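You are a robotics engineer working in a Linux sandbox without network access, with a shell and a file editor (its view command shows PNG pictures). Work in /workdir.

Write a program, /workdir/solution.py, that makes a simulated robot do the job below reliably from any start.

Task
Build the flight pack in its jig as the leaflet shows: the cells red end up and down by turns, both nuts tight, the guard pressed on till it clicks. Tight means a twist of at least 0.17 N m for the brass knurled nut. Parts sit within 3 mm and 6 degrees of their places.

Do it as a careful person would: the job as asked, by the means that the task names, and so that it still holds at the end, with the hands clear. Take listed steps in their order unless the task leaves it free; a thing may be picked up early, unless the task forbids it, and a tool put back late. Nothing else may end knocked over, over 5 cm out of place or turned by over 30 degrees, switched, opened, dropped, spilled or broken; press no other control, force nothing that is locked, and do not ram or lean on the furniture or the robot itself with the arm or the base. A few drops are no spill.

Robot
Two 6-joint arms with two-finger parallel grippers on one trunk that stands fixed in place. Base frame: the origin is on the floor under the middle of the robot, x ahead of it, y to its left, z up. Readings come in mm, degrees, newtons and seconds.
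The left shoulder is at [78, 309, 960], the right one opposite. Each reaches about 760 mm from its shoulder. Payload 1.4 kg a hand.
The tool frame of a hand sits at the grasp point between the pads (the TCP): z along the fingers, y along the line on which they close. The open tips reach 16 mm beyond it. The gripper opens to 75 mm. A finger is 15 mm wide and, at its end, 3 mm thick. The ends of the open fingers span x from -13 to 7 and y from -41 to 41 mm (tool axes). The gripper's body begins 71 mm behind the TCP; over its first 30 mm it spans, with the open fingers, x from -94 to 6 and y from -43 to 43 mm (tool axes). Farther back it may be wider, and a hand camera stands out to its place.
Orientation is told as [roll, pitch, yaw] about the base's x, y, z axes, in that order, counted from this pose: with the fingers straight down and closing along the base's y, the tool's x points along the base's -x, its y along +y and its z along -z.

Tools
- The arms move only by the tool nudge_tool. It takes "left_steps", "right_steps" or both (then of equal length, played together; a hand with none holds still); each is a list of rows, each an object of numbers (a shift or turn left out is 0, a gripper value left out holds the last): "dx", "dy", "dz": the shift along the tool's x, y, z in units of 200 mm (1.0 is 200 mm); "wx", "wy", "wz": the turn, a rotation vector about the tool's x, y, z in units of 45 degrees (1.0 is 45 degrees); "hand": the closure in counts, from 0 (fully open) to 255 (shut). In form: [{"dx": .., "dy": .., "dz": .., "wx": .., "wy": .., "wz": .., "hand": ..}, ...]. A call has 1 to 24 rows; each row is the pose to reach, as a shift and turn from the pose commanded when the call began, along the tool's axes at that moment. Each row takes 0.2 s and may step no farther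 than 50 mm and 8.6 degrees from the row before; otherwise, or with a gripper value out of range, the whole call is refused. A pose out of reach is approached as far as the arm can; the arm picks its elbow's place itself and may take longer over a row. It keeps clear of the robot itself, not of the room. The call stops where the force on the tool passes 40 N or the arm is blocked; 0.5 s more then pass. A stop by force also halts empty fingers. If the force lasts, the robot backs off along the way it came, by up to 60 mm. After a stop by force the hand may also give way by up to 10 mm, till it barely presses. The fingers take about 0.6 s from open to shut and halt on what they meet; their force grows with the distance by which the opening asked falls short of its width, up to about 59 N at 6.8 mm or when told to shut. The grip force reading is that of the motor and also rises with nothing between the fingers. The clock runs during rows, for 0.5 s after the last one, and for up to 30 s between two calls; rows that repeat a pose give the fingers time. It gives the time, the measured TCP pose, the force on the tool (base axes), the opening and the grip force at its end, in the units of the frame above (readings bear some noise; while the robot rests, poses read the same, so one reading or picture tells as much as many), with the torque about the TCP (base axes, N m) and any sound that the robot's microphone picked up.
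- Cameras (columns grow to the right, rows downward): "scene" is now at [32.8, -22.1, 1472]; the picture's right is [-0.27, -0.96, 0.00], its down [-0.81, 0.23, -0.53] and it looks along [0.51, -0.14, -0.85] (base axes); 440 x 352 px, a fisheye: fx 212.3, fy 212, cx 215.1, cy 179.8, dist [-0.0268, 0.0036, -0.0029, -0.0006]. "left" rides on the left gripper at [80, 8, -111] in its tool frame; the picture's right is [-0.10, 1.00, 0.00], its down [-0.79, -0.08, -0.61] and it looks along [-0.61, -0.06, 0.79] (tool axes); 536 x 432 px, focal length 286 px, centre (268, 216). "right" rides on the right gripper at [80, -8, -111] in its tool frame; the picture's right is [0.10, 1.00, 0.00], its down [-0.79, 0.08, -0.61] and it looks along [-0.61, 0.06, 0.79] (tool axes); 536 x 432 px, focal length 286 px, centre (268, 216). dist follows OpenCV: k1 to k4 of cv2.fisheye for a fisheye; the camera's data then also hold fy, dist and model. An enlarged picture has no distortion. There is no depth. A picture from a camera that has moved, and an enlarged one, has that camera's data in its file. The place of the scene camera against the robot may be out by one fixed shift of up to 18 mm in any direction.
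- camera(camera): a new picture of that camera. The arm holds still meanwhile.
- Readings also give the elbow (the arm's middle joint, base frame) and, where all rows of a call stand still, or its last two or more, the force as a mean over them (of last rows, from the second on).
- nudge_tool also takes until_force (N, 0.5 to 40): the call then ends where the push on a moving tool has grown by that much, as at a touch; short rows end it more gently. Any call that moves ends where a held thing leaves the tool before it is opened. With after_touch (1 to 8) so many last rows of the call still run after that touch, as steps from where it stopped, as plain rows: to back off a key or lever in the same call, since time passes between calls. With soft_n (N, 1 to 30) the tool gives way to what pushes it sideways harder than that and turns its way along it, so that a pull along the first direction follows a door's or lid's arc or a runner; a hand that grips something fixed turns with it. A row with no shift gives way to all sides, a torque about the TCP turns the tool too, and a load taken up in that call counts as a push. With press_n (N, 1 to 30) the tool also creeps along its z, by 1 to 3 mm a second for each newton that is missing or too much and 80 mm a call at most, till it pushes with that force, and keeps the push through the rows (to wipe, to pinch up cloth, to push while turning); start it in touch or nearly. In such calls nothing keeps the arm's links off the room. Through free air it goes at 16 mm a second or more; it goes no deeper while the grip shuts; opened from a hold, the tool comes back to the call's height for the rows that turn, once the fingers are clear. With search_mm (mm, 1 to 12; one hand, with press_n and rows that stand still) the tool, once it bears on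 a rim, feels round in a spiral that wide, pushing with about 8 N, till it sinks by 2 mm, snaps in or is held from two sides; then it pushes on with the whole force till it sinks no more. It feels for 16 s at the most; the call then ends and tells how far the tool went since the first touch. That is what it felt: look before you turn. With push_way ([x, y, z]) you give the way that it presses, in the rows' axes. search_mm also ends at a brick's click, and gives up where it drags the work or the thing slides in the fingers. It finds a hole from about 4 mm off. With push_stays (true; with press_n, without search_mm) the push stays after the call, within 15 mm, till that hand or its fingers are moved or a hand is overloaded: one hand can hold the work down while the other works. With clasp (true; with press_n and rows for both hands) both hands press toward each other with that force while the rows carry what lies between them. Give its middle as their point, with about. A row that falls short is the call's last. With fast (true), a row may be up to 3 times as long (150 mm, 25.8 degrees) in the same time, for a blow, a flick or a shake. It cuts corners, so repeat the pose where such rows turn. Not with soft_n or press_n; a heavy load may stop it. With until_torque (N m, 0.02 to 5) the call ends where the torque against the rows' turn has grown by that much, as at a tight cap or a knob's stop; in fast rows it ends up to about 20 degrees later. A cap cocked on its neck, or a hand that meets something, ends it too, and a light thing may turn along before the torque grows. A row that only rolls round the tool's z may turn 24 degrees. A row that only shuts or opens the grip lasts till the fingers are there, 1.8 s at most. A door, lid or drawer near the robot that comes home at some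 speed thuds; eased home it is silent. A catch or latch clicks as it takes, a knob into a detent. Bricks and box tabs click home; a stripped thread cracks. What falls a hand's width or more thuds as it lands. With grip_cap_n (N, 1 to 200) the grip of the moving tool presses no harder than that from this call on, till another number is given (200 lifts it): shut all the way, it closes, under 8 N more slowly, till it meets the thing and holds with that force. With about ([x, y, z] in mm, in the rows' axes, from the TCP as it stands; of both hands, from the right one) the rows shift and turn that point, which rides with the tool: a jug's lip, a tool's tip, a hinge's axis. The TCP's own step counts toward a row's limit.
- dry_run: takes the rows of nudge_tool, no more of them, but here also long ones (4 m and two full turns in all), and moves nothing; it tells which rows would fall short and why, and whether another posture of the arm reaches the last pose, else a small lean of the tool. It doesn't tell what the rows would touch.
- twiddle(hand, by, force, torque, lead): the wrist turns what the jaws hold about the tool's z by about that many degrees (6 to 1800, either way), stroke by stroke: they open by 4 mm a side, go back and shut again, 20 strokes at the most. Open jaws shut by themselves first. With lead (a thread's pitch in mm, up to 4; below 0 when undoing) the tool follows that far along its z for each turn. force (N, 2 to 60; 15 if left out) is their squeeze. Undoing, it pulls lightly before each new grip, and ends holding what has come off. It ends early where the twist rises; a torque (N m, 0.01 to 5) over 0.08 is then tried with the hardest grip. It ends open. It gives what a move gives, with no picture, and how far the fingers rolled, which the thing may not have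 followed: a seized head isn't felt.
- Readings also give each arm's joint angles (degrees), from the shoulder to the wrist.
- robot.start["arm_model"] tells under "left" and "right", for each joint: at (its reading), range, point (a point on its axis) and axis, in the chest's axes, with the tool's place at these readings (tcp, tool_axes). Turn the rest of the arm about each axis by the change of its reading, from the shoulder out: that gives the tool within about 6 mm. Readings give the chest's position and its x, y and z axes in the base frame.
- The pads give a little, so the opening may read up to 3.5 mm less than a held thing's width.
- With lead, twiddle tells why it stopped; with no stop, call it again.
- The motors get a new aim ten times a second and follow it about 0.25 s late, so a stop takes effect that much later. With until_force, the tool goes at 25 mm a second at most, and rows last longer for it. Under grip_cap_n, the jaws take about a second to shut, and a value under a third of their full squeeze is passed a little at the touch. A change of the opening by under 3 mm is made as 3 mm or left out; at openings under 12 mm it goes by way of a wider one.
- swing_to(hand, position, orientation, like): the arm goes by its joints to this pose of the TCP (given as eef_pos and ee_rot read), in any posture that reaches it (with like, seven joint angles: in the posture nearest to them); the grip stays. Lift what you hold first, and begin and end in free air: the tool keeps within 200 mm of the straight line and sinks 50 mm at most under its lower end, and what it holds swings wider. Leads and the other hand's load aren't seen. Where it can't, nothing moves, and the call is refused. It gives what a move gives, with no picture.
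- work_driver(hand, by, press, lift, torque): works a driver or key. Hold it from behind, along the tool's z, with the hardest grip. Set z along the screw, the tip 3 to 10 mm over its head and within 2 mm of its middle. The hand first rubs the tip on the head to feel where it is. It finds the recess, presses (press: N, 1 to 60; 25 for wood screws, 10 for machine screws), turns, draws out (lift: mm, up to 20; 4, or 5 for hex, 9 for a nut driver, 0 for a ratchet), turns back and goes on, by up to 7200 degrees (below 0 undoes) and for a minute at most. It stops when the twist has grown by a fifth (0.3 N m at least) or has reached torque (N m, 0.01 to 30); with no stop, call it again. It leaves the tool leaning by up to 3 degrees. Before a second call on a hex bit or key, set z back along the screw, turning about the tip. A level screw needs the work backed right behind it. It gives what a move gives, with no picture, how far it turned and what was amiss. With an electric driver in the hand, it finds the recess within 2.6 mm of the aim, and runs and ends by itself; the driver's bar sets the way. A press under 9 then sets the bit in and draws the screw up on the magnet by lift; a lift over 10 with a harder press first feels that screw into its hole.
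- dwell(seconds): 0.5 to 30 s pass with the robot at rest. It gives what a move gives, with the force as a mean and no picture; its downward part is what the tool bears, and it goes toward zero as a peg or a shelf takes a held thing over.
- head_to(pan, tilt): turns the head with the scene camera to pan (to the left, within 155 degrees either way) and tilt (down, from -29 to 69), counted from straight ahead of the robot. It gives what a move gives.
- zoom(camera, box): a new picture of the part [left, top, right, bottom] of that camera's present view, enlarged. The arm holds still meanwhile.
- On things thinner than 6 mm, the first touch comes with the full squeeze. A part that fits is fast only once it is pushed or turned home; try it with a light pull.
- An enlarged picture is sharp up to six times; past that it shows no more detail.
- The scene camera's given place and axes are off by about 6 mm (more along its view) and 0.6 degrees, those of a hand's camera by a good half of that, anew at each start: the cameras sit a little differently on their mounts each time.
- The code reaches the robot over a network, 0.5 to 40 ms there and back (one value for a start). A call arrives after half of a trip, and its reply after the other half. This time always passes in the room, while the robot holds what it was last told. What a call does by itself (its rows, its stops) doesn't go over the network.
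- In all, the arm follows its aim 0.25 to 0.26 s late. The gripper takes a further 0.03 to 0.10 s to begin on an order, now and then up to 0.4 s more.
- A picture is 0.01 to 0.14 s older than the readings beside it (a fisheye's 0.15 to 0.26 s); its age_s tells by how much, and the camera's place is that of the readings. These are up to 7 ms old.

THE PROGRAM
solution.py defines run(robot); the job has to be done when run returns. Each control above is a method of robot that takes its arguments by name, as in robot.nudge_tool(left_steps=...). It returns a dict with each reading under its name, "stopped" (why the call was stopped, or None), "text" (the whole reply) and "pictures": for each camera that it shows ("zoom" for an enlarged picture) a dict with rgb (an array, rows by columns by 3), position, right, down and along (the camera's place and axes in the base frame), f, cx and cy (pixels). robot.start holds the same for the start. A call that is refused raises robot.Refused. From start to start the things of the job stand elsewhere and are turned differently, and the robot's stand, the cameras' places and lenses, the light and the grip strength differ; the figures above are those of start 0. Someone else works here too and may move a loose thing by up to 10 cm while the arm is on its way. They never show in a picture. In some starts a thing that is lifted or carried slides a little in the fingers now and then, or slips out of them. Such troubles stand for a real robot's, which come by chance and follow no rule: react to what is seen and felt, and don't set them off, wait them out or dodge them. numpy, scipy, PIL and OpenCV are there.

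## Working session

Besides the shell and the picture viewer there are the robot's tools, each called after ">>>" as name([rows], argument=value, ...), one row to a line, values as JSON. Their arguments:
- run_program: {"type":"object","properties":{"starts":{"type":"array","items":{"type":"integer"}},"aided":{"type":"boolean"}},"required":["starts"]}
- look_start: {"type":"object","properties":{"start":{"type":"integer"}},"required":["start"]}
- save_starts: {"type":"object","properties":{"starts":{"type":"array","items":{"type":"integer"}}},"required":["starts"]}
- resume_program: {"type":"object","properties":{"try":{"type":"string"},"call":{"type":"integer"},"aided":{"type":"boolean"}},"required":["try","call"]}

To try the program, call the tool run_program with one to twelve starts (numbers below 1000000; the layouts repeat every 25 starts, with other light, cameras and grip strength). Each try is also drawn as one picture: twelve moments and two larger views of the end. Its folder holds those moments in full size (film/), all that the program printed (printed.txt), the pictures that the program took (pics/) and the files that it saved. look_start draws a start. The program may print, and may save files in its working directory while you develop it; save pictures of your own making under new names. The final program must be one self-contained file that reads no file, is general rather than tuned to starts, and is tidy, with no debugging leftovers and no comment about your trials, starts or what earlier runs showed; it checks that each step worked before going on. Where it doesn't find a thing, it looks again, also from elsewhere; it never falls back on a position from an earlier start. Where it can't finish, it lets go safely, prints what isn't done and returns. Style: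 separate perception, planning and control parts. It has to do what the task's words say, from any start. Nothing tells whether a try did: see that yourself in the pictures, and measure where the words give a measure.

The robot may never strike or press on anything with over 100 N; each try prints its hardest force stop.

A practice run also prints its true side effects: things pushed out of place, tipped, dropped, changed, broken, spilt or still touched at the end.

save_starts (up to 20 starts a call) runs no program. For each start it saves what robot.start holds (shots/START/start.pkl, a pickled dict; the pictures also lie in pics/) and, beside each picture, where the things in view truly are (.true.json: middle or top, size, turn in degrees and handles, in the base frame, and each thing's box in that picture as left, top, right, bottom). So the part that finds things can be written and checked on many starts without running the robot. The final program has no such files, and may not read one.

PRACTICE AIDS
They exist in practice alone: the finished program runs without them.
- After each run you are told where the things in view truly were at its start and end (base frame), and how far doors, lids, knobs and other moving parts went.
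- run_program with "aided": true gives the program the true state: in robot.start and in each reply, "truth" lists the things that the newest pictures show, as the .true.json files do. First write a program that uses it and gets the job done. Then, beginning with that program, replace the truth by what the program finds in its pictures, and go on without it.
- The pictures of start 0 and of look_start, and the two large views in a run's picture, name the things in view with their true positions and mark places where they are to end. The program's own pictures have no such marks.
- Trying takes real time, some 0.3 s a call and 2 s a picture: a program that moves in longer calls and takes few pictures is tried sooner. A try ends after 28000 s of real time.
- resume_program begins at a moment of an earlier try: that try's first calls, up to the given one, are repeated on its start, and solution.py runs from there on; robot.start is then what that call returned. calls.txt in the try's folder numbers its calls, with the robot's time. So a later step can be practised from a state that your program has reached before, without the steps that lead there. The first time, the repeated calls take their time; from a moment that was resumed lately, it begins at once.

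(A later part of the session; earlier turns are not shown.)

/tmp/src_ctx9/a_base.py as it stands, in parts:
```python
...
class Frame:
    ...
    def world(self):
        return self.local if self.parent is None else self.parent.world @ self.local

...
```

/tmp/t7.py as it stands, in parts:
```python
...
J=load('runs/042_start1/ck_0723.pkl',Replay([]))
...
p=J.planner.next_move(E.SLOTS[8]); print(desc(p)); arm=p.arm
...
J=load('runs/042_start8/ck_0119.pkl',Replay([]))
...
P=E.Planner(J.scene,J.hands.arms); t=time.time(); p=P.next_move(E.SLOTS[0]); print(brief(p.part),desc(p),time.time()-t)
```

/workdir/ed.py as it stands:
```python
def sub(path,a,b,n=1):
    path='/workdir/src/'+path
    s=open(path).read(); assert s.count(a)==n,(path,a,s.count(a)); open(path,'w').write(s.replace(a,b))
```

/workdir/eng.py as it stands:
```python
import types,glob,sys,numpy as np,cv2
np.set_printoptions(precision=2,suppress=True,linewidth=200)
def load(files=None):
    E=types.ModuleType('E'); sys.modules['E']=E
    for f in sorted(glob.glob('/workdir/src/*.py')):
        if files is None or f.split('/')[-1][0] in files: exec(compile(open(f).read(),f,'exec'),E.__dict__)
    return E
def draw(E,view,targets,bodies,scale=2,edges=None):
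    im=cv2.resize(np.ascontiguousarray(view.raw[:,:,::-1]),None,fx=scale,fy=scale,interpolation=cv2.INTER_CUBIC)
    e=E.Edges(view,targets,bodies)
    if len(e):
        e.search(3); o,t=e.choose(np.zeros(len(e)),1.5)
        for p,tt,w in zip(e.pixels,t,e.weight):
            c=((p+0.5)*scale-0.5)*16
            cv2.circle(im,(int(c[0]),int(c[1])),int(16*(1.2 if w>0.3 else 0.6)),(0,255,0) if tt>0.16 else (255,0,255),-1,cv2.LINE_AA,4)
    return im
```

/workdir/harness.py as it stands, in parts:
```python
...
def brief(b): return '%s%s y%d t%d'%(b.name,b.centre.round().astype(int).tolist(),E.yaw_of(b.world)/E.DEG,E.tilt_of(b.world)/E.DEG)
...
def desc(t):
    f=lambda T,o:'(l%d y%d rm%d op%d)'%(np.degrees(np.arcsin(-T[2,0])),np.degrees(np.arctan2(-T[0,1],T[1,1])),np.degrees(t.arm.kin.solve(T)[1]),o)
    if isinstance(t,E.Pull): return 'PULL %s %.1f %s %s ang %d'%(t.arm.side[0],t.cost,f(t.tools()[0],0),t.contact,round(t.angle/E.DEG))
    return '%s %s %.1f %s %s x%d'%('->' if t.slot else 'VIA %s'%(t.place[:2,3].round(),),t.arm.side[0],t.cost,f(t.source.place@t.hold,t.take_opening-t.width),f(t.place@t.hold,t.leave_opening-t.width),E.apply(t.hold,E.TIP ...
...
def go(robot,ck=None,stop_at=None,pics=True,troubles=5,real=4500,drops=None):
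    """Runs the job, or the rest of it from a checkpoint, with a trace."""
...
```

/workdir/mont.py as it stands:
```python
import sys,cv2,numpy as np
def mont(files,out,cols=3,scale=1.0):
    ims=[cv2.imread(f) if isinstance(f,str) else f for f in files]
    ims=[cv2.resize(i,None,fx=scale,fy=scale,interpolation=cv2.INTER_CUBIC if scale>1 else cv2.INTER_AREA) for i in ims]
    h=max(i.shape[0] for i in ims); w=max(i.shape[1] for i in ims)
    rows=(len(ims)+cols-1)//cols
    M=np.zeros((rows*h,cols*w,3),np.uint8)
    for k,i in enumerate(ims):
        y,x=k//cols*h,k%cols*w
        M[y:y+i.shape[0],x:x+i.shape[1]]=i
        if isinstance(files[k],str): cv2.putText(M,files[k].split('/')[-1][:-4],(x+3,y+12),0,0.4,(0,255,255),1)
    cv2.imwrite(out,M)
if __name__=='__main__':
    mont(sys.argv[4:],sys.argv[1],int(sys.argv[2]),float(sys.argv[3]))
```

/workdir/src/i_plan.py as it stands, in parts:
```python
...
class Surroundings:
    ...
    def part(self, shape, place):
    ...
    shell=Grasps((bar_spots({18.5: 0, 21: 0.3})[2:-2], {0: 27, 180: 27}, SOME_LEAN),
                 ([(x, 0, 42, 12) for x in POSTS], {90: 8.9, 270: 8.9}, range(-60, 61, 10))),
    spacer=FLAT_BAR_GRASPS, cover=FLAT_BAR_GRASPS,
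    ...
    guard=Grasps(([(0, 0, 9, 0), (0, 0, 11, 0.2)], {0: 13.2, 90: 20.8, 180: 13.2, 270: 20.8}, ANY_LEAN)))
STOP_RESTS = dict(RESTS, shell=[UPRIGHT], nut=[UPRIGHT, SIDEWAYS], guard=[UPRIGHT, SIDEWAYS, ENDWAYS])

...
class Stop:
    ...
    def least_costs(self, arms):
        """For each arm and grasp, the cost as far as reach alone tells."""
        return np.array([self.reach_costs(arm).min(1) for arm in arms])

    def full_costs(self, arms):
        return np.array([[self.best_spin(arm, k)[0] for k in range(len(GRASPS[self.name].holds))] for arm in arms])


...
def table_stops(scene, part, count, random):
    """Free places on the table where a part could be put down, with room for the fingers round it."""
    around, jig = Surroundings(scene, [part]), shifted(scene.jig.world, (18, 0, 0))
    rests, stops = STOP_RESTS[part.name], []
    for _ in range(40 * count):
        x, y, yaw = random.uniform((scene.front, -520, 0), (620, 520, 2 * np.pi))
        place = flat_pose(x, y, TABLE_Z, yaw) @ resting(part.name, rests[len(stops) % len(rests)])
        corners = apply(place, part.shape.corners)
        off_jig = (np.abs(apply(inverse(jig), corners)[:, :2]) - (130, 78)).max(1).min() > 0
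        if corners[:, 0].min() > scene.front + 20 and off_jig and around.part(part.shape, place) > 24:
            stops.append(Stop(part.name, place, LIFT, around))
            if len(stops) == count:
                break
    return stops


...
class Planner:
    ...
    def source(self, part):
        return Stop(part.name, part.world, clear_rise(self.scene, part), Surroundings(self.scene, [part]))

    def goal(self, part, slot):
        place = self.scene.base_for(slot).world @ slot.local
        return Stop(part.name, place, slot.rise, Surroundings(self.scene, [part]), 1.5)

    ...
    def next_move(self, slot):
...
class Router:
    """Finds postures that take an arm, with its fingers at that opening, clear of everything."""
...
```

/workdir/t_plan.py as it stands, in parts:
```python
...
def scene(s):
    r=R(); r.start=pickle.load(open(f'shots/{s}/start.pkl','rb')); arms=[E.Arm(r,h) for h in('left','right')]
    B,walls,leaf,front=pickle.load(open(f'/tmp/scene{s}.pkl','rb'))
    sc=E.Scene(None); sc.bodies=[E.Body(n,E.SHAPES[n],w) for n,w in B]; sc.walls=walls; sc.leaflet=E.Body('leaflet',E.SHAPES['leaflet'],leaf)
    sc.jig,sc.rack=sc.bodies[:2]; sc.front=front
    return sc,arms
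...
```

```bash
cd /workdir; cat >> /tmp/t7.py <<'E'
J.scene.bodies=[b for b in J.scene.bodies if b.name!='spacer']
src=P.source(sh); goal=P.goal(sh,E.SLOTS[0]); G=E.GRASPS['shell']; post=np.where(G.costs>10)[0]
print(src.rise); print(src.least_costs(P.arms)[:,post].round(1)); print(src.full_costs(P.arms)[:,post].round(1)); print(goal.full_costs(P.arms)[:,post].round(1))
t=time.time(); p=P.next_move(E.SLOTS[0]); print(brief(p.part),desc(p),time.time()-t)
E
python3 /tmp/t7.py | tail -9
```

```text
[(np.float64(0.39), 'shell[516, -20, 754] y-88 t90'), (np.float64(0.22), 'shell[516, 1, 754] y91 t90'), (np.float64(0.22), 'shell[516, 1, 754] y91 t90')] 7.837379693984985 jig[520, 145, 747] y-89 t0
spacer[441, -107, 745] y102 t0 VIA [ 376.0 -125.0] r 4.5 (l0 y-77 rm19 op12) (l0 y100 rm38 op18) x0 9.022420406341553
30.0
[[inf inf inf inf inf inf inf inf inf inf inf inf inf inf inf inf inf inf inf inf inf inf inf inf inf inf inf inf inf inf inf inf inf inf inf inf inf inf inf inf inf inf inf inf inf inf inf inf inf inf inf inf]
 [inf inf inf inf inf inf inf inf inf inf inf inf inf inf inf inf inf inf inf inf inf inf inf inf inf inf inf inf inf inf inf inf inf inf inf inf inf inf inf inf inf inf inf inf inf inf inf inf inf inf inf inf]]
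[[inf inf inf inf inf inf inf inf inf inf inf inf inf inf inf inf inf inf inf inf inf inf inf inf inf inf inf inf inf inf inf inf inf inf inf inf inf inf inf inf inf inf inf inf inf inf inf inf inf inf inf inf]
 [inf inf inf inf inf inf inf inf inf inf inf inf inf inf inf inf inf inf inf inf inf inf inf inf inf inf inf inf inf inf inf inf inf inf inf inf inf inf inf inf inf inf inf inf inf inf inf inf inf inf inf inf]]
[[7.8 4.1 1.9 0.8 0.2 0.1 inf inf inf inf inf inf inf inf inf inf inf inf inf inf inf inf inf inf inf inf 7.8 4.1 1.9 0.8 0.4 inf inf inf inf inf inf inf inf inf inf inf inf inf inf inf inf inf inf inf inf inf]
 [inf inf inf inf inf inf inf inf inf inf inf inf inf inf inf inf inf inf inf inf inf inf inf inf inf inf 7.8 4.1 2.1 inf inf inf inf inf inf inf inf inf inf inf inf inf inf inf inf inf inf inf inf inf inf inf]]Traceback (most recent call last):
  File "/tmp/t7.py", line 24, in <module>
    t=time.time(); p=P.next_move(E.SLOTS[0]); print(brief(p.part),desc(p),time.time()-t)
                     ~~~~~~~~~~~^^^^^^^^^^^^
  File "/workdir/src/i_plan.py", line 400, in next_move
    raise Trouble(f'no way to move the {slot.name}')
E.Trouble: no way to move the shell
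```

View /tmp/o.jpg

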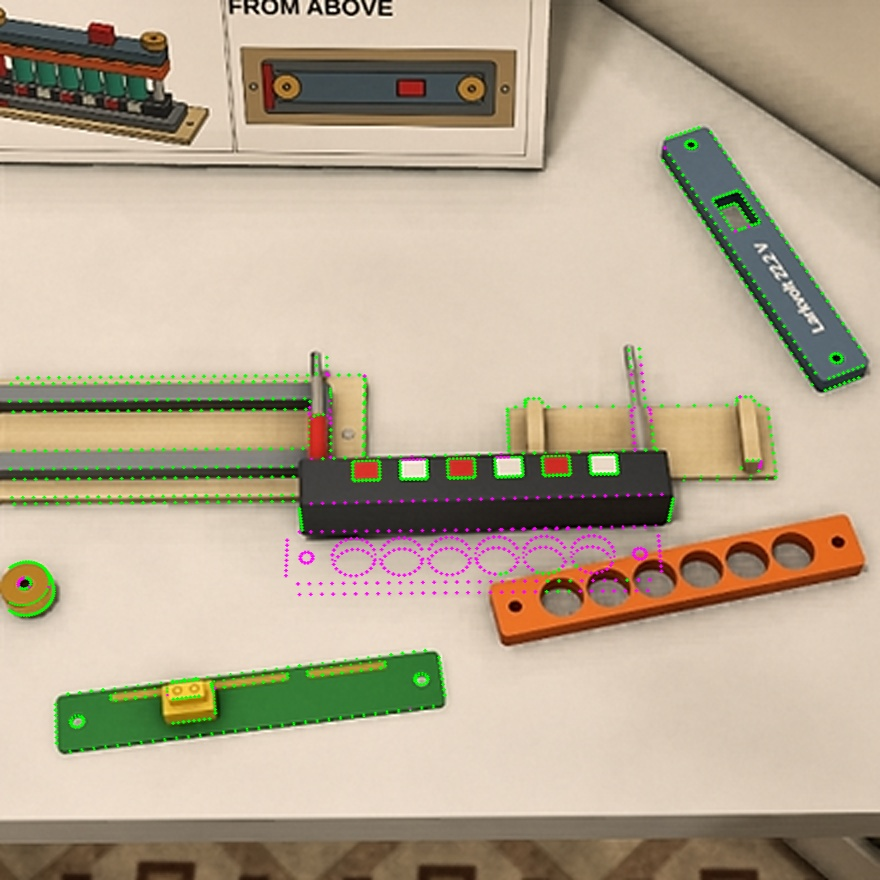

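```bash
cd /workdir; python3 - <<'E'
from ed import sub
sub('i_plan.py','range(-60, 61, 10))),','range(-130, 131, 10))),')
sub('i_plan.py','STOP_RESTS = dict(RESTS, shell=[UPRIGHT], nut','STOP_RESTS = dict(RESTS, nut')
sub('i_plan.py',"rests, stops = STOP_RESTS[part.name], []","rests, stops = [UPRIGHT] if part.name == 'shell' and part.world[2, 2] > 0.7 else STOP_RESTS[part.name], []")
E
sed -i '/^print(src.rise)/d' /tmp/t7.py; cat >> /tmp/t7.py <<'E'
for k in range(4):
    if p.slot: break
    p.part.local=p.place; t=time.time(); p=P.next_move(E.SLOTS[0]); print(brief(p.part),desc(p),time.time()-t)
E
python3 /tmp/t7.py | tail -6
```

```text
 [ -7.9  73.2  35.6  52.7  52.2 -59.9]] 0.0 0.7100367546081543
[('cell shell', [520.0, -22.0, 757.0], -87.0, 90)]
[(np.float64(0.39), 'shell[516, -20, 754] y-88 t90'), (np.float64(0.22), 'shell[516, 1, 754] y91 t90'), (np.float64(0.22), 'shell[516, 1, 754] y91 t90')] 8.528714656829834 jig[520, 145, 747] y-89 t0
shell[516, -20, 754] y-88 t90 VIA [ 462.0 -230.0] r 37.9 (l9 y1 rm14 op7) (l10 y-97 rm15 op18) x74 4.078341007232666
shell[516, -20, 754] y-88 t90 VIA [ 444.0 -226.0] r 35.1 (l9 y1 rm14 op7) (l10 y-96 rm15 op18) x74 3.8290421962738037
shell[438, -272, 754] y173 t89 -> r 18.9 (l-40 y-96 rm45 op18) (l50 y0 rm23 op18) x75 4.105611801147461
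```

```bash
cd /workdir; cat > solution.py <<'E'
import sys; sys.path.insert(0,'/workdir')
from harness import *
def run(robot): go(robot,troubles=8,real=4600)
E
```

```text
(no output)
```

>>> run_program(starts=[34,36,37,40], aided=true)

```text
start 34: the program ran to its end; ended at 1813 s after 1273 calls; force stops 0; side effects: none; picture: runs/043_start34/film.png
truly, at the start (base frame, mm): cell shell middle [416.0, -71.0, 786.0], turned -87.0 degrees; lithium cell middle [478.0, 306.0, 776.0], turned -90.0 degrees; lithium cell middle [478.0, 358.0, 776.0], turned -90.0 degrees; lithium cell middle [534.0, 254.0, 776.0], turned -90.0 degrees; lithium cell middle [478.0, 254.0, 776.0], turned -90.0 degrees; lithium cell middle [534.0, 306.0, 776.0], turned -90.0 degrees; orange spacer frame middle [456.0, -169.0, 745.0], turned -90.0 degrees; green contact board middle [624.0, -196.0, 758.0], turned -43.0 degrees; blue pack cover middle [637.0, -169.0, 745.0], turned -63.0 degrees; brass knurled nut middle [388.0, 266.0, 746.0], turned -73.0 degrees; red connector guard middle [528.0, 452.0, 747.0], turned 47.0 degrees
truly, at the end (base frame, mm): cell shell middle [525.0, 71.0, 792.0], turned -90.0 degrees; lithium cell middle [525.0, 39.0, 782.0], turned 151.0 degrees; lithium cell middle [525.0, 60.0, 782.0], turned 139.0 degrees; lithium cell middle [525.0, 82.0, 782.0], turned 170.0 degrees; lithium cell middle [525.0, 103.0, 782.0], turned -109.0 degrees; lithium cell middle [525.0, 124.0, 782.0], turned 110.0 degrees; lithium cell middle [525.0, 17.0, 782.0], turned -160.0 degrees; orange spacer frame middle [525.0, 71.0, 806.0], turned -90.0 degrees; green contact board middle [525.0, 71.0, 825.0], turned -90.0 degrees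; blue pack cover middle [525.0, 71.0, 822.0], turned -90.0 degrees; brass knurled nut middle [525.0, 146.0, 833.0], turned -31.0 degrees; brass knurled nut middle [525.0, -4.0, 833.0], turned -114.0 degrees; red connector guard middle [525.0, 45.0, 835.0], turned -89.0 degrees
cell: the cell is not where it should be
The flight pack is built.
calls 1273 t 1812.9 real 2852

start 36: the program ran to its end; ended at 1727 s after 1286 calls; force stops 0; side effects: none; picture: runs/043_start36/film.png
truly, at the start (base frame, mm): cell shell middle [362.0, 33.0, 786.0], turned -102.0 degrees; lithium cell middle [442.0, 341.0, 776.0], turned -90.0 degrees; lithium cell middle [442.0, 393.0, 776.0], turned -90.0 degrees; lithium cell middle [498.0, 289.0, 776.0], turned -90.0 degrees; lithium cell middle [498.0, 393.0, 776.0], turned -90.0 degrees; lithium cell middle [442.0, 289.0, 776.0], turned -90.0 degrees; lithium cell middle [498.0, 341.0, 776.0], turned -90.0 degrees; orange spacer frame middle [420.0, -134.0, 745.0], turned -90.0 degrees; green contact board middle [582.0, -182.0, 758.0], turned -163.0 degrees; blue pack cover middle [617.0, -143.0, 745.0], turned -57.0 degrees; brass knurled nut middle [435.0, 219.0, 746.0], turned -67.0 degrees; brass knurled nut middle [347.0, 268.0, 746.0], turned 51.0 degrees; red connector guard middle [528.0, 459.0, 747.0], turned 144.0 degrees
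truly, at the end (base frame, mm): cell shell middle [490.0, 106.0, 792.0], turned -90.0 degrees; lithium cell middle [490.0, 74.0, 782.0], turned 40.0 degrees; lithium cell middle [490.0, 138.0, 782.0], turned -150.0 degrees; lithium cell middle [491.0, 160.0, 782.0], turned -141.0 degrees; lithium cell middle [491.0, 96.0, 782.0], turned 159.0 degrees; lithium cell middle [490.0, 117.0, 782.0], turned 178.0 degrees; lithium cell middle [490.0, 53.0, 782.0], turned -150.0 degrees; orange spacer frame middle [490.0, 106.0, 806.0], turned -90.0 degrees; green contact board middle [491.0, 106.0, 825.0], turned -90.0 degrees; blue pack cover middle [491.0, 106.0, 822.0], turned -90.0 degrees; brass knurled nut middle [490.0, 31.0, 833.0], turned -19.0 degrees; brass knurled nut middle [491.0, 181.0, 833.0], turned 55.0 degrees; red connector guard middle [490.0, 80.0, 835.0], turned 89.0 degrees
shell: stopped in row 12 (left hand): the held thing left the tool; the commanded pose is now the measured one
The flight pack is built.
calls 1286 t 1727.2 real 2780

start 37: the program ran to its end; ended at 1811 s after 1253 calls; force stops 0; side effects: none; picture: runs/043_start37/film.png
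truly, at the start (base frame, mm): cell shell middle [439.0, -305.0, 786.0], turned -73.0 degrees; lithium cell middle [478.0, 164.0, 776.0], turned -90.0 degrees; lithium cell middle [478.0, 216.0, 776.0], turned -90.0 degrees; lithium cell middle [534.0, 112.0, 776.0], turned -90.0 degrees; lithium cell middle [534.0, 216.0, 776.0], turned -90.0 degrees; lithium cell middle [478.0, 112.0, 776.0], turned -90.0 degrees; lithium cell middle [534.0, 164.0, 776.0], turned -90.0 degrees; orange spacer frame middle [404.0, -75.0, 745.0], turned 111.0 degrees; green contact board middle [620.0, -394.0, 761.0], turned 102.0 degrees; blue pack cover middle [583.0, -411.0, 745.0], turned 15.0 degrees; brass knurled nut middle [407.0, 96.0, 746.0], turned -24.0 degrees; brass knurled nut middle [386.0, 144.0, 746.0], turned -94.0 degrees; red connector guard middle [388.0, 232.0, 747.0], turned 102.0 degrees
truly, at the end (base frame, mm): cell shell middle [526.0, -70.0, 792.0], turned -90.0 degrees; lithium cell middle [526.0, -60.0, 782.0], turned 180.0 degrees; lithium cell middle [526.0, -81.0, 782.0], turned -50.0 degrees; lithium cell middle [526.0, -103.0, 782.0], turned -130.0 degrees; lithium cell middle [526.0, -124.0, 782.0], turned 30.0 degrees; lithium cell middle [525.0, -17.0, 782.0], turned -81.0 degrees; lithium cell middle [526.0, -38.0, 782.0], turned -131.0 degrees; orange spacer frame middle [525.0, -70.0, 806.0], turned 90.0 degrees; green contact board middle [526.0, -70.0, 825.0], turned -90.0 degrees; blue pack cover middle [526.0, -70.0, 822.0], turned -90.0 degrees; brass knurled nut middle [525.0, -145.0, 833.0], turned -51.0 degrees; brass knurled nut middle [526.0, 5.0, 834.0], turned -46.0 degrees; red connector guard middle [526.0, -96.0, 835.0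], turned 90.0 degrees
nut: the nut is not where it should be
The flight pack is built.
calls 1253 t 1810.3 real 2845

start 40: the program ran to its end; ended at 397 s after 201 calls; force stops 0; side effects: none; picture: runs/043_start40/film.png
truly, at the start (base frame, mm): cell shell middle [436.0, -235.0, 786.0], turned -95.0 degrees; lithium cell middle [513.0, 270.0, 776.0], turned -90.0 degrees; lithium cell middle [513.0, 322.0, 776.0], turned -90.0 degrees; lithium cell middle [569.0, 218.0, 776.0], turned -90.0 degrees; lithium cell middle [569.0, 322.0, 776.0], turned -90.0 degrees; lithium cell middle [513.0, 218.0, 776.0], turned -90.0 degrees; lithium cell middle [569.0, 270.0, 776.0], turned -90.0 degrees; orange spacer frame middle [502.0, -188.0, 745.0], turned -91.0 degrees; green contact board middle [510.0, -317.0, 758.0], turned 46.0 degrees; blue pack cover middle [678.0, -195.0, 745.0], turned -39.0 degrees; brass knurled nut middle [432.0, 31.0, 746.0], turned -71.0 degrees; brass knurled nut middle [414.0, 256.0, 746.0], turned -157.0 degrees; red connector guard middle [437.0, 338.0, 747.0], turned 14.0 degrees
truly, at the end (base frame, mm): cell shell middle [436.0, -235.0, 786.0], turned -95.0 degrees; lithium cell middle [513.0, 270.0, 776.0], turned -90.0 degrees; lithium cell middle [513.0, 322.0, 776.0], turned -90.0 degrees; lithium cell middle [569.0, 218.0, 776.0], turned -90.0 degrees; lithium cell middle [569.0, 322.0, 776.0], turned -90.0 degrees; lithium cell middle [513.0, 218.0, 776.0], turned -90.0 degrees; lithium cell middle [569.0, 270.0, 776.0], turned -90.0 degrees; orange spacer frame middle [502.0, -188.0, 745.0], turned -91.0 degrees; green contact board middle [510.0, -317.0, 758.0], turned 46.0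 degrees; blue pack cover middle [678.0, -195.0, 745.0], turned -39.0 degrees; brass knurled nut middle [432.0, 31.0, 746.0], turned -71.0 degrees; brass knurled nut middle [414.0, 256.0, 746.0], turned -157.0 degrees; flight pack leaflet middle [775.0, 48.0, 885.0], turned -84.0 degrees
shell: the shell is not where it should be
shell: the shell is not where it should be
shell: the shell is not where it should be
shell: the shell is not where it should be
shell: the shell is not where it should be
shell: the shell is not where it should be
shell: the shell is not where it should be
shell: the shell is not where it should be
shell: the shell is not where it should be
aborted
```

```bash
cd /workdir; cut -c1-330 runs/043_start40/trace.txt | head -30; ls runs/043_start40 | head -50 | tr '\n' ' '; cat /tmp/t5.py
```

```text
take_stock [9-18 t17] 16 ['shell[446, -242, 787] y-95 t0', 'board[523, -326, 757] y47 t4', 'spacer[514, -194, 745] y89 t0', 'cover[696, -202, 745] y-39 t0', 'nut[443, 31, 747] y0 t0', 'nut[424, 261, 747] y0 t0', 'guard[447, 344, 747] y18 t0'] TRUTH [('shell', [436, -235, 786], -95, 0), ('cell', [513, 270, 776], -90, 0), ('cell',
place_camera [20-22 t47] 0.91/194 [-2.8 0.5 -2.5 0.2 -0.2 0.1]
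place_hand [22-23 t47] 0.92/811 [0.3 8.9 -0.7 0.5 3.0 2.8]
place_camera [27-29 t63] 0.94/192 [4.8 1.5 1.3 0.2 0.1 0.0]
place_hand [29-30 t63] 0.30/903 [-29.7 2.0 -12.7 -5.5 -2.9 -1.1]
== fill shell 0 ck 30
next_move [30-30 t63] shell[436, -234, 787] y-95 t0 VIA [429.0 -95.0] r 7.9 (l9 y84 rm38 op18) (l9 y88 rm31 op18) x0 real 105
observe [31-33] RAISED Trouble('the shell is not where it should be')
locate [31-33] RAISED Trouble('the shell is not where it should be')
grasp [30-33] RAISED Trouble('the shell is not where it should be')
## PRINT shell: the shell is not where it should be
back_off [33-33 t72]
back_off [33-37 t85]
take_stock [40-50 t85] 16 ['shell[436, -234, 787] y-95 t0', 'board[510, -316, 757] y46 t6', 'spacer[502, -187, 745] y88 t0', 'cover[679, -194, 745] y-39 t0', 'nut[433, 33, 747] y0 t0', 'nut[415, 258, 747] y0 t0', 'guard[438, 340, 747] y16 t0'] TRUTH [('shell', [436, -235, 786], -95, 0), ('cell', [513, 270, 776], -90, 0), ('cell'
look_round [50-50 t85]
== fill shell 0 ck 50
next_move [50-50 t85] shell[436, -234, 787] y-95 t0 VIA [432.0 -110.0] r 8.2 (l5 y-95 rm16 op18) (l4 y-76 rm17 op18) x0 real 164
observe [52-54] RAISED Trouble('the shell is not where it should be')
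locate [52-54] RAISED Trouble('the shell is not where it should be')
grasp [50-54] RAISED Trouble('the shell is not where it should be')
## PRINT shell: the shell is not where it should be
back_off [54-54 t112]
back_off [54-58 t124]
take_stock [61-71 t124] 16 ['shell[436, -234, 787] y-95 t0', 'board[510, -316, 757] y46 t6', 'spacer[502, -187, 745] y88 t0', 'cover[679, -194, 745] y-39 t0', 'nut[433, 33, 747] y0 t0', 'nut[415, 258, 747] y0 t0', 'guard[438, 340, 747] y16 t0'] TRUTH [('shell', [436, -235, 786], -95, 0), ('cell', [513, 270, 776], -90, 0), ('cell
look_round [71-71 t124]
== fill shell 0 ck 71
next_move [71-71 t124] shell[436, -234, 787] y-95 t0 VIA [455.0 -80.0] r 8.7 (l4 y84 rm38 op18) (l5 y80 rm26 op18) x29 real 224
observe [73-75] RAISED Trouble('the shell is not where it should be')
locate [73-75] RAISED Trouble('the shell is not where it should be')
grasp [71-75] RAISED Trouble('the shell is not where it should be')
calls.txt ck_0030.pkl ck_0050.pkl ck_0071.pkl ck_0092.pkl ck_0113.pkl ck_0134.pkl ck_0155.pkl ck_0176.pkl ck_0197.pkl ck_0201.pkl film film.png moves.pkl obse0033.pkl obse0054.pkl obse0075.pkl obse0096.pkl obse0117.pkl obse0138.pkl obse0159.pkl obse0180.pkl obse0201.pkl pics printed.txt solution.py stock0018.pkl stock0050.pkl stock0071.pkl stock0092.pkl stock0113.pkl stock0134.pkl stock0155.pkl stock0176.pkl stock0197.pkl trace.txt import sys,glob; sys.path.insert(0,'/workdir')
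from harness import *
from mont import mont
T,a,k,truth=reload(sys.argv[1])
arm,part=a[:2]; fits=[]
old=E.Fit.refine
def refine(self,*r):
    out=old(self,*r); print(r,[ (b.name,'%.2f/%d'%self.support(b)) for b in self.targets[:4]], 'hand %.2f/%d'%self.support(part,[v for v in self.views if v.camera is arm.camera]),brief(part),tw(arm.read,arm.tool.world)); fits.append([eng.draw(E,v,self.targets,self.bodies,1) for v in self.views]); return out
E.Fit.refine=refine
print(brief(part),[ (t['centre'],t['yaw'],t['tilt']) for t in truth if t['name']==NM[part.name]])
try: T.observe(*a,**k)
except E.Trouble as e: print(e)
mont(fits[int(sys.argv[2]) if len(sys.argv)>2 else -1],'/tmp/o.jpg',3)
```

View /workdir/runs/043_start40/film.png

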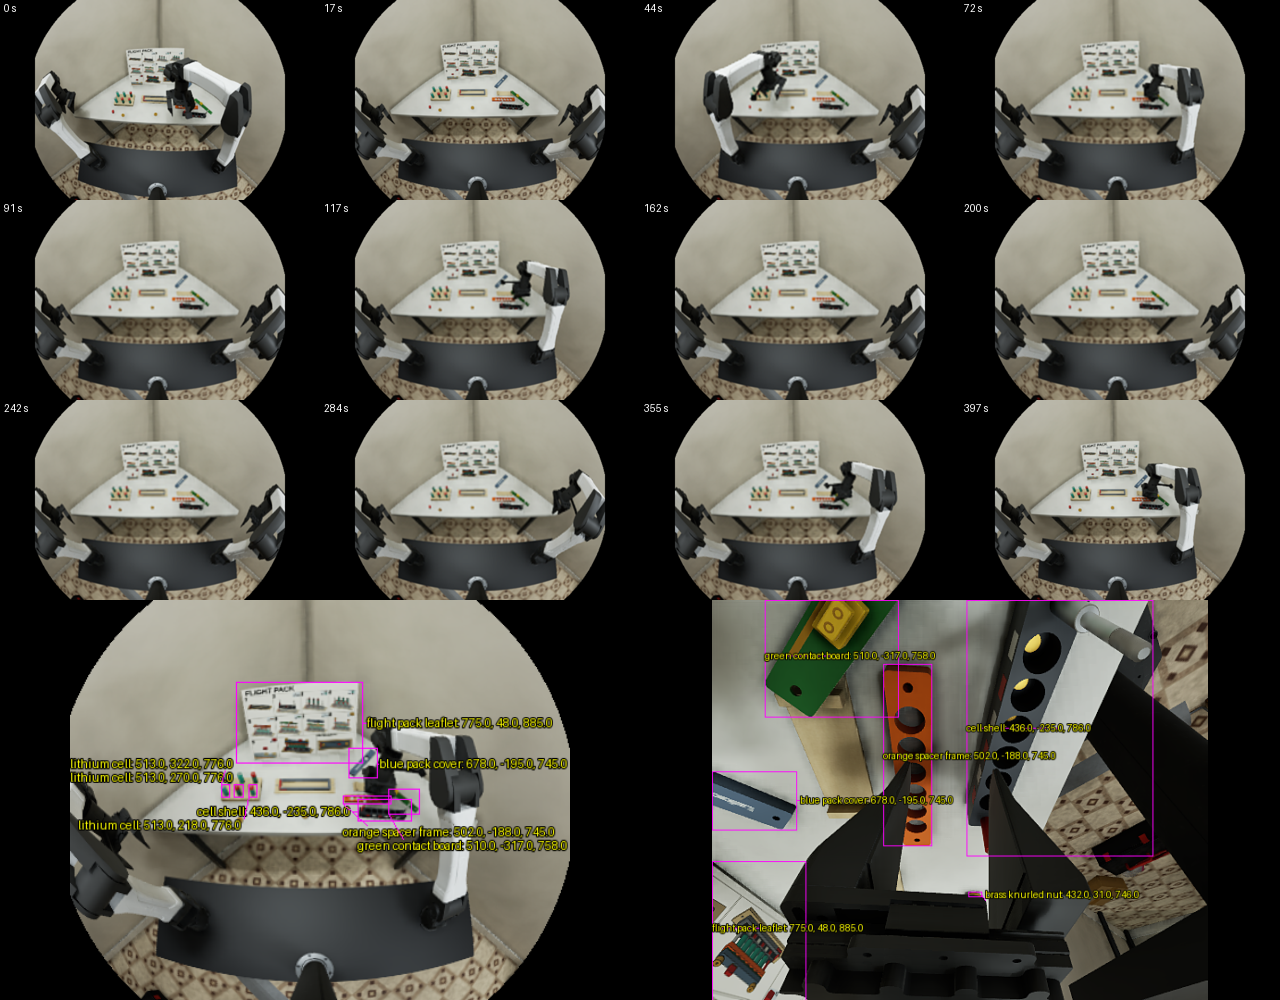

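```bash
cd /workdir; ls runs/043_start40/pics | head -30 | tr '\n' ' '; cat runs/043_start40/pics/$(ls runs/043_start40/pics | grep json | sed -n 18p) | head -c 600; echo; sed -n 22,34p runs/043_start40/calls.txt | cut -c1-120; grep -h place_hand runs/04*/trace.txt | awk '$2 ~ /^\[[0-3][0-9]-/' | cut -c1-90; cat src/e_fit.py
```

```text
000_left.json 000_left.png 000_right.json 000_right.png 000_scene.json 000_scene.png 008_scene.json 008_scene.png 009_zoom.json 009_zoom.png 010_zoom.json 010_zoom.png 011_zoom.json 011_zoom.png 012_zoom.json 012_zoom.png 014_zoom.json 014_zoom.png 015_zoom.json 015_zoom.png 016_zoom.json 016_zoom.png 017_zoom.json 017_zoom.png 019_zoom.json 019_zoom.png 020_zoom.json 020_zoom.png 021_zoom.json 021_zoom.png {"position": [322.3, 169.4, 1024.6], "right": [0.5453, 0.8382, 0.0094], "down": [0.5609, -0.3732, 0.739], "along": [0.6229, -0.3977, -0.6737], "f": 650.1, "cx": 263.5, "cy": 218.3, "age_s": 0.046}
22 46.7 s zoom
23 46.7 s camera
24 52.8 s nudge_tool
25 55.1 s nudge_tool
26 60.5 s nudge_tool
27 63.2 s nudge_tool
28 63.2 s camera
29 63.2 s zoom
30 63.3 s camera
31 72.2 s nudge_tool
32 72.3 s camera
33 72.3 s zoom
34 74.8 s dwell
place_hand [20-21 t34] 0.93/903 [-3.4 -5.4 -0.0 1.0 -1.0 3.7]
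place_hand [27-28 t49] 0.95/1162 [-0.5 -4.5 1.2 -1.2 -0.7 -3.2]
place_hand [20-21 t32] 0.95/788 [-4.3 -5.9 -0.1 1.4 0.3 1.6]
place_hand [27-28 t48] 0.92/844 [-4.1 -13.9 0.5 -1.6 1.2 0.6]
place_hand [20-21 t34] 0.94/840 [15.6 8.2 -0.8 3.6 1.8 -6.5]
place_hand [27-28 t50] 0.95/744 [6.2 4.9 2.0 1.8 -0.9 -3.1]
place_hand [21-22 t36] 0.95/932 [-3.8 4.4 -1.2 1.1 1.5 0.8]
place_hand [28-29 t52] 0.86/831 [-3.1 -3.9 -1.3 -0.7 1.3 1.4]
place_hand [20-21 t40] 0.95/745 [-7.5 -8.7 0.4 0.7 -0.4 -1.4]
place_hand [27-28] RAISED Trouble('the right camera does not show what it should')
place_hand [31-32 t60] 0.96/635 [-10.5 -9.5 -0.1 1.1 1.9 -3.1]
place_hand [20-21 t39] 0.82/695 [5.3 -12.0 3.7 -1.7 -3.6 0.6]
place_hand [27-28 t56] 0.71/663 [10.3 -14.3 -1.9 -4.0 1.1 0.9]
place_hand [23-24 t45] 0.94/906 [-11.4 8.1 -0.5 1.9 2.4 -1.9]
place_hand [30-31 t61] 0.91/914 [-13.8 4.3 1.4 2.5 -1.0 1.5]
place_hand [18-19 t35] 0.95/871 [-5.0 -5.4 0.6 0.5 0.3 3.8]
place_hand [25-26 t52] 0.89/742 [-3.0 -6.1 1.9 -0.5 -0.1 -0.7]
place_hand [20-21 t41] 0.92/757 [5.4 2.5 -2.5 1.5 2.3 1.4]
place_hand [27-28 t57] 0.96/873 [3.8 -8.3 -0.4 -1.9 -0.4 0.7]
place_hand [19-20 t38] 0.94/738 [-5.6 6.9 1.2 -3.0 -0.3 1.4]
place_hand [26-27 t55] 0.92/1073 [-4.3 5.0 -0.7 0.9 1.8 -2.2]
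place_hand [19-20 t38] 0.98/771 [-5.1 4.9 0.7 -0.2 -0.8 2.7]
place_hand [26-27 t54] 0.90/742 [-3.2 2.9 0.6 -0.4 1.8 -2.4]
place_hand [20-21 t43] 0.92/1065 [-8.1 3.9 -0.2 -2.1 0.1 0.8]
place_hand [27-28 t59] 0.87/764 [-4.4 -0.4 -0.8 -2.7 -1.0 -0.8]
place_hand [20-21 t41] 0.89/841 [1.8 13.7 0.9 -0.3 1.5 2.6]
place_hand [27-28 t58] 0.83/936 [5.8 -1.5 -1.6 -2.4 4.6 -0.7]
place_hand [22-23 t50] 0.93/884 [-8.1 -11.4 0.6 0.4 0.0 -2.2]
place_hand [29-30 t68] 0.85/796 [-8.1 -19.6 -2.0 -2.8 1.6 -0.1]
place_hand [22-23 t46] 0.97/745 [3.2 5.8 -1.8 4.7 2.6 0.0]
place_hand [29-30 t64] 0.92/902 [-0.9 -17.3 -1.1 -1.9 4.0 0.5]
place_hand [22-23 t47] 0.92/811 [0.3 8.9 -0.7 0.5 3.0 2.8]
place_hand [29-30 t63] 0.30/903 [-29.7 2.0 -12.7 -5.5 -2.9 -1.1]
# ======================================================================================
# Perception
# ======================================================================================

TABLE_Z = 740.0
DARK = 14.0
PALETTE = np.array(list(COLOURS.values()), np.float32)
TO_TONE = np.array([[0.3, 0.5, 0.2], [1, -1, 0], [-0.5, -0.5, 1]], np.float32)
BRIGHTNESS = np.array([True, False, False])


def tone(rgb):
    """Logarithmic brightness and two colour ratios."""
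    return np.log(np.maximum(rgb, 0) + DARK) @ TO_TONE.T


def likeness(seen, expected):
    """How well tones match, from 0 to 1; shade changes brightness and weakens colour."""
    colour = expected[..., 1:]
    strength = np.linalg.norm(colour, axis=-1)
    way = colour / np.maximum(strength, 1e-3)[..., None]
    miss = seen[..., 1:] - colour
    along = (miss * way).sum(-1)
    across = (miss * miss).sum(-1) - along * along
    cost = (((seen[..., 0] - expected[..., 0]) / 0.55) ** 2 + (along / (0.13 + 0.28 * strength)) ** 2
            + across / (0.11 + 0.09 * strength) ** 2)
    return 1 / (1 + cost / 3) ** 2


def step_likeness(before, after, first, second):
    """How well a step between two tones matches the step from the first to the second, from 0 to 1."""
    step, wanted = after - before, second - first
    size = np.linalg.norm(step, axis=-1) + 1e-6
    cosine = (step * wanted).sum(-1) / (size * (np.linalg.norm(wanted, axis=-1) + 1e-6))
    a, b = likeness(before, first), likeness(after, second)
    match = np.sqrt(np.maximum(a, b) * (0.1 + 0.9 * np.minimum(a, b)))
    return match * np.clip(0.45 + 0.55 * cosine, 0.05, 1) * size / (size + 0.15)


def table_colour(rgb):
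    """The commonest bright, nearly neutral colour of a picture."""
    pixels = rgb[::4, ::4].reshape(-1, 3).astype(np.float32)
    t = tone(pixels)
    keep = (t[:, 0] > np.percentile(t[:, 0], 60)) & (np.abs(t[:, 1]) < 0.3) & (np.abs(t[:, 2]) < 0.3)
    return np.median(pixels[keep], axis=0) if keep.sum() > 50 else np.full(3, 170.0, np.float32)


def camera_pose(picture):
    return pose(picture['position'], orthonormal(np.array([picture[k] for k in ('right', 'down', 'along')]).T))


class View:
    """A white-balanced picture and the frame of its camera."""

    def __init__(self, picture, camera):
        self.camera, self.f = camera, picture['f']
        self.centre = np.array([picture['cx'], picture['cy']]) - 0.5
        self.size = np.array(picture['rgb'].shape[1::-1])
        self.raw = picture['rgb']
        self.balance(table_colour(self.raw))

    def balance(self, white):
        self.rgb = self.raw.astype(np.float32) * (200 / np.asarray(white, np.float32))

    def project(self, points):
        local = apply(inverse(self.camera.world), points)
        return self.centre + self.f * local[..., :2] / np.maximum(local[..., 2:], 1.0)

    def rays(self, pixels):
        flat = (pixels - self.centre) / self.f
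        return unit(np.concatenate([flat, np.ones_like(flat[..., :1])], -1) @ self.camera.world[:3, :3].T)

    def at_height(self, pixels, z):
        eye, rays = self.camera.world[:3, 3], self.rays(np.asarray(pixels, float))
        return eye + rays * (z - eye[2]) / rays[..., 2:]

    def inside(self, pixels, border):
        return ((pixels > border) & (pixels < self.size - 1 - border)).all(-1)

    def sample(self, pixels, image=None):
        return cv2.remap(self.rgb if image is None else image, pixels.astype(np.float32), None, cv2.INTER_LINEAR,
                         borderMode=cv2.BORDER_REPLICATE)


def cast(bodies, eye, rays):
    """The first surface along each ray: distance, material, face, flatness and body number."""
    depth = np.where(rays[:, 2] < -0.01, (TABLE_Z - eye[2]) / np.minimum(rays[:, 2], -0.01), 1e4)
    material, face = np.zeros(len(rays), int), np.zeros(len(rays), int)
    level, owner = np.ones(len(rays), bool), np.full(len(rays), -1)
    for number, body in enumerate(bodies):
        back = inverse(body.world)
        origin, dirs = apply(back, eye), rays @ back[:3, :3].T + 1e-9
        near, far = slab(origin, 1 / dirs, body.shape.low, body.shape.high)
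        near, far = near.max(1), far.min(1)
        k = np.flatnonzero((near < far) & (near < depth) & (far > 0))
        if len(k):
            t, m, f, flat = body.shape.cast(origin, dirs[k])
            won = t < depth[k]
            k = k[won]
            depth[k], material[k], face[k], level[k] = t[won], m[won], f[won] + 1000 * (number + 1), flat[won]
            owner[k] = number
    return depth, material, face, level, owner


class Edges:
    """The visible edge points of some bodies in one view, with the colours expected on both sides."""

    def __init__(self, view, targets, bodies):
        self.view, self.targets = view, targets
        eye = view.camera.world[:3, 3]
        points, tangents, owner, index = [], [], [], []
        for number, body in enumerate(targets):
            p, t, counts = body.shape.edges(apply(inverse(body.world), eye))
            points.append(apply(body.world, p[counts]))
            tangents.append(t[counts] @ body.world[:3, :3].T)
            owner.append(np.full(counts.sum(), number))
            index.append(np.flatnonzero(counts))
        self.points, tangents = np.vstack(points), np.vstack(tangents)
        self.owner, self.index = np.concatenate(owner), np.concatenate(index)
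        self.pixels = view.project(self.points)
        along = view.project(self.points + tangents * 0.1) - self.pixels
        self.normals = unit(along)[:, ::-1] * (1, -1)
        self.length = np.linalg.norm(along, axis=1) * 10
        self.keep(view.inside(self.pixels, 4))
        distance = np.linalg.norm(self.points - eye, axis=1)
        self.keep(cast(bodies, eye, unit(self.points - eye))[0] > distance - 0.5)
        offsets = np.array([-2.6, -0.7, 0.7, 2.6])
        beside = self.pixels[:, None] + self.normals[:, None] * offsets[:, None]
        _, material, face, level, _ = (a.reshape(-1, 4) for a in cast(bodies, eye, view.rays(beside).reshape(-1, 3)))
        self.material, self.level = material[:, [0, 3]], level[:, [0, 3]]
        self.tones = tone(PALETTE[self.material, 1 - self.level])
        contrast = np.linalg.norm(self.tones[:, 1] - self.tones[:, 0], axis=1)
        kind = material * 2 + level
        clean = (kind[:, 0] == kind[:, 1]) & (kind[:, 2] == kind[:, 3])
        crease = self.material[:, 0] == self.material[:, 1]
        self.weight = np.where(clean, 1, 0.15) * np.where(crease, 0.5, 1) * np.clip(self.length, 0.2, 1)
        by_robot = (self.material == MATERIALS.index('robot')).any(1)
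        of_robot = np.array([isinstance(body.shape, Hull) for body in targets])[self.owner]
        self.keep((contrast > 0.12) & (face[:, 1] != face[:, 2]) & (of_robot | ~by_robot))

    def keep(self, mask):
        for name, value in list(vars(self).items()):
            if isinstance(value, np.ndarray):
                setattr(self, name, value[mask])

    def __len__(self):
        return len(self.points)

    @staticmethod
    def scores(before, after, tones):
        """How much a step between two tones looks like the expected edge; one of the right hues may lie in shade."""
        first, second = tones[..., 0, :], tones[..., 1, :]
        hue = (second - first)[..., 1:]
        right_hue = np.clip(1.5 * ((after - before)[..., 1:] * hue).sum(-1), 0, (hue * hue).sum(-1))
        right_hue /= np.maximum((hue * hue).sum(-1), 0.09)
        shaded = [np.where(BRIGHTNESS, np.minimum(wanted, seen), wanted)
                  for wanted, seen in ((first, before), (second, after))]
        return np.maximum(step_likeness(before, after, first, second),
                          0.6 * right_hue * step_likeness(before, after, *shaded))

    def search(self, reach):
        """Edge candidates along each normal: their offsets in pixels and their scores."""
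        steps = np.arange(-reach - 4, reach + 4.01, 0.5)
        line = self.pixels[:, None] + self.normals[:, None] * steps[:, None]
        sideways = (self.normals[:, ::-1] * (1, -1))[:, None]
        rgb = sum(self.view.sample(line + sideways * k) for k in (-1.2, 0, 1.2)) / 3
        tones = tone(rgb)
        n = len(steps)
        before = (tones[:, 2:n - 14] + tones[:, 4:n - 12]) / 2
        after = (tones[:, 12:n - 4] + tones[:, 14:n - 2]) / 2
        slope = 2 * (rgb[:, 8:n - 6] - rgb[:, 6:n - 8]) + 2 * (rgb[:, 9:n - 5] - rgb[:, 5:n - 9]) \
            + (rgb[:, 10:n - 4] - rgb[:, 4:n - 10])
        slope = np.linalg.norm(slope, axis=-1)
        left, middle, right = slope[:, :-2], slope[:, 1:-1], slope[:, 2:]
        peak = (middle >= left) & (middle > right) & (middle > 18)
        score = np.where(peak, self.scores(before, after, self.tones[:, None]), 0)
        offset = steps[8:n - 8] + 0.25 * (right - left) / np.maximum(2 * middle - left - right, 1e-6)
        best = np.argsort(-score, axis=1)[:, :4]
        self.score = np.take_along_axis(score, best, 1)
        self.offset = np.where(self.score > 0, np.take_along_axis(offset, best, 1), 1e3)

    def pull(self):
        """Pixels that each point moves along its normal for each mm of shift in the world."""
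        camera = self.view.camera.world
        local = apply(inverse(camera), self.points)
        slant = (self.normals * local[:, :2]).sum(1) / local[:, 2]
        return (np.c_[self.normals, -slant] * self.view.f / local[:, 2:]) @ camera[:3, :3].T

    def jacobian(self, frames):
        pull = self.pull()
        out = np.zeros((len(self), 6 * len(frames)))
        for k, frame in enumerate(frames):
            sign = np.array([float(frame in body.chain()) for body in self.targets])[self.owner]
            sign -= frame in self.view.camera.chain()
            world = frame.world
            moment = np.cross(self.points - world[:3, 3], pull)
            out[:, 6 * k:6 * k + 6] = sign[:, None] * np.c_[pull @ world[:3, :3], moment @ world[:3, :3]]
        return out

    def choose(self, predicted, width):
        """The likeliest candidate of each point: its offset and the trust in it."""
        fit = self.score / (1 + ((self.offset - predicted[:, None]) / width) ** 2) ** 2
        best = fit.argmax(1)[:, None]
        return np.take_along_axis(self.offset, best, 1)[:, 0], np.take_along_axis(fit, best, 1)[:, 0]

    def best_shift(self, reach):
        """The shift of all points in the picture, up to so many pixels, that suits the edges best."""
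        stride = max(1.5, reach / 14)
        tones = tone(cv2.GaussianBlur(self.view.rgb, (0, 0), 0.5 * stride))
        k = np.linspace(0, len(self) - 1, min(len(self), 260)).astype(int)
        grid = np.arange(-reach, reach + 0.1, stride)
        shifts = np.stack(np.meshgrid(grid, grid), -1).reshape(-1, 2)
        spots, gap = self.pixels[k, None] + shifts, self.normals[k, None] * (1 + 0.6 * stride)
        score = self.scores(self.view.sample(spots - gap, tones), self.view.sample(spots + gap, tones),
                            self.tones[k, None])
        ways = (np.arctan2(*self.normals[k].T) // (np.pi / 4)).astype(int) % 4
        total = (1 / np.sqrt(np.bincount(ways)[ways])) @ score
        return shifts[np.argmax(total * (1 - 0.1 * (shifts ** 2).sum(1) / reach ** 2))]


class Fit:
    """Moves the free frames, within their spreads, till the bodies' edges lie on those in the views."""

    NOISE = 1.0

    def __init__(self, views, targets, bodies, free):
        self.views, self.targets, self.bodies = views, targets, bodies
        self.frames = list(free)
        self.prior = [frame.local if frame.home is None else frame.home for frame in self.frames]
        self.stiffness = np.diag(1 / np.concatenate([free[frame] for frame in self.frames]) ** 2)
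        self.information = self.stiffness
        self.edges = []

    def move(self, step):
        for k, frame in enumerate(self.frames):
            frame.local = nudged(frame.local, step[6 * k:6 * k + 6])

    def solve(self, jacobian, offset, weight):
        strain = np.concatenate([twist_between(p, f.local) for p, f in zip(self.prior, self.frames)])
        weighted = jacobian.T * (weight / self.NOISE ** 2)
        self.information = weighted @ jacobian + self.stiffness
        return np.linalg.solve(self.information, weighted @ offset - self.stiffness @ strain)

    def coarse(self, reach_mm, targets=None, views=None):
        """Brings the targets near their place in each view by a plain search in the picture."""
        rows, offsets = [], []
        for view in views or self.views:
            edges = Edges(view, targets or self.targets, self.bodies)
            if len(edges) > 12:
                scale = np.median(np.linalg.norm(edges.pull(), axis=1))
                rows.append(edges.jacobian(self.frames))
                offsets.append(edges.normals @ edges.best_shift(min(reach_mm * scale, 120)))
        if rows:
            offset = np.concatenate(offsets)
            self.move(self.solve(np.vstack(rows), offset, np.full(len(offset), 2 / len(offset))))
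        return self

    def refine(self, *reaches):
        """One round of edge search for each reach in pixels."""
        for reach in reaches:
            self.edges = [e for e in (Edges(view, self.targets, self.bodies) for view in self.views) if len(e)]
            if not self.edges:
                break
            for edges in self.edges:
                edges.search(reach)
            blocks = [edges.jacobian(self.frames) for edges in self.edges]
            jacobian, weight = np.vstack(blocks), np.concatenate([e.weight for e in self.edges])
            step = np.zeros(jacobian.shape[1])
            for width in np.geomspace(reach, max(0.9, reach / 6), 7):
                chosen = [e.choose(block @ step, width) for e, block in zip(self.edges, blocks)]
                offset, trust = (np.concatenate(c) for c in zip(*chosen))
                step = self.solve(jacobian, offset, weight * trust / max(1, width / 2) ** 2)
            for edges, block in zip(self.edges, blocks):
                edges.found, edges.trust = edges.choose(block @ step, 1.5)
                edges.miss = edges.found - block @ step
            self.move(step)
        return self

    def support(self, body, views=None):
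        """The share of a body's visible edge that was found where the fit has it, and its point count."""
        found = total = 0.0
        for edges in self.edges:
            if views is None or edges.view in views:
                mine = edges.owner == self.targets.index(body)
                found += edges.weight[mine] @ (edges.trust[mine] > 0.16)
                total += edges.weight[mine].sum()
        return found / max(total, 1e-6), total

    def covariance(self, frame):
        k = 6 * self.frames.index(frame)
        return np.linalg.inv(self.information)[k:k + 6, k:k + 6]
```

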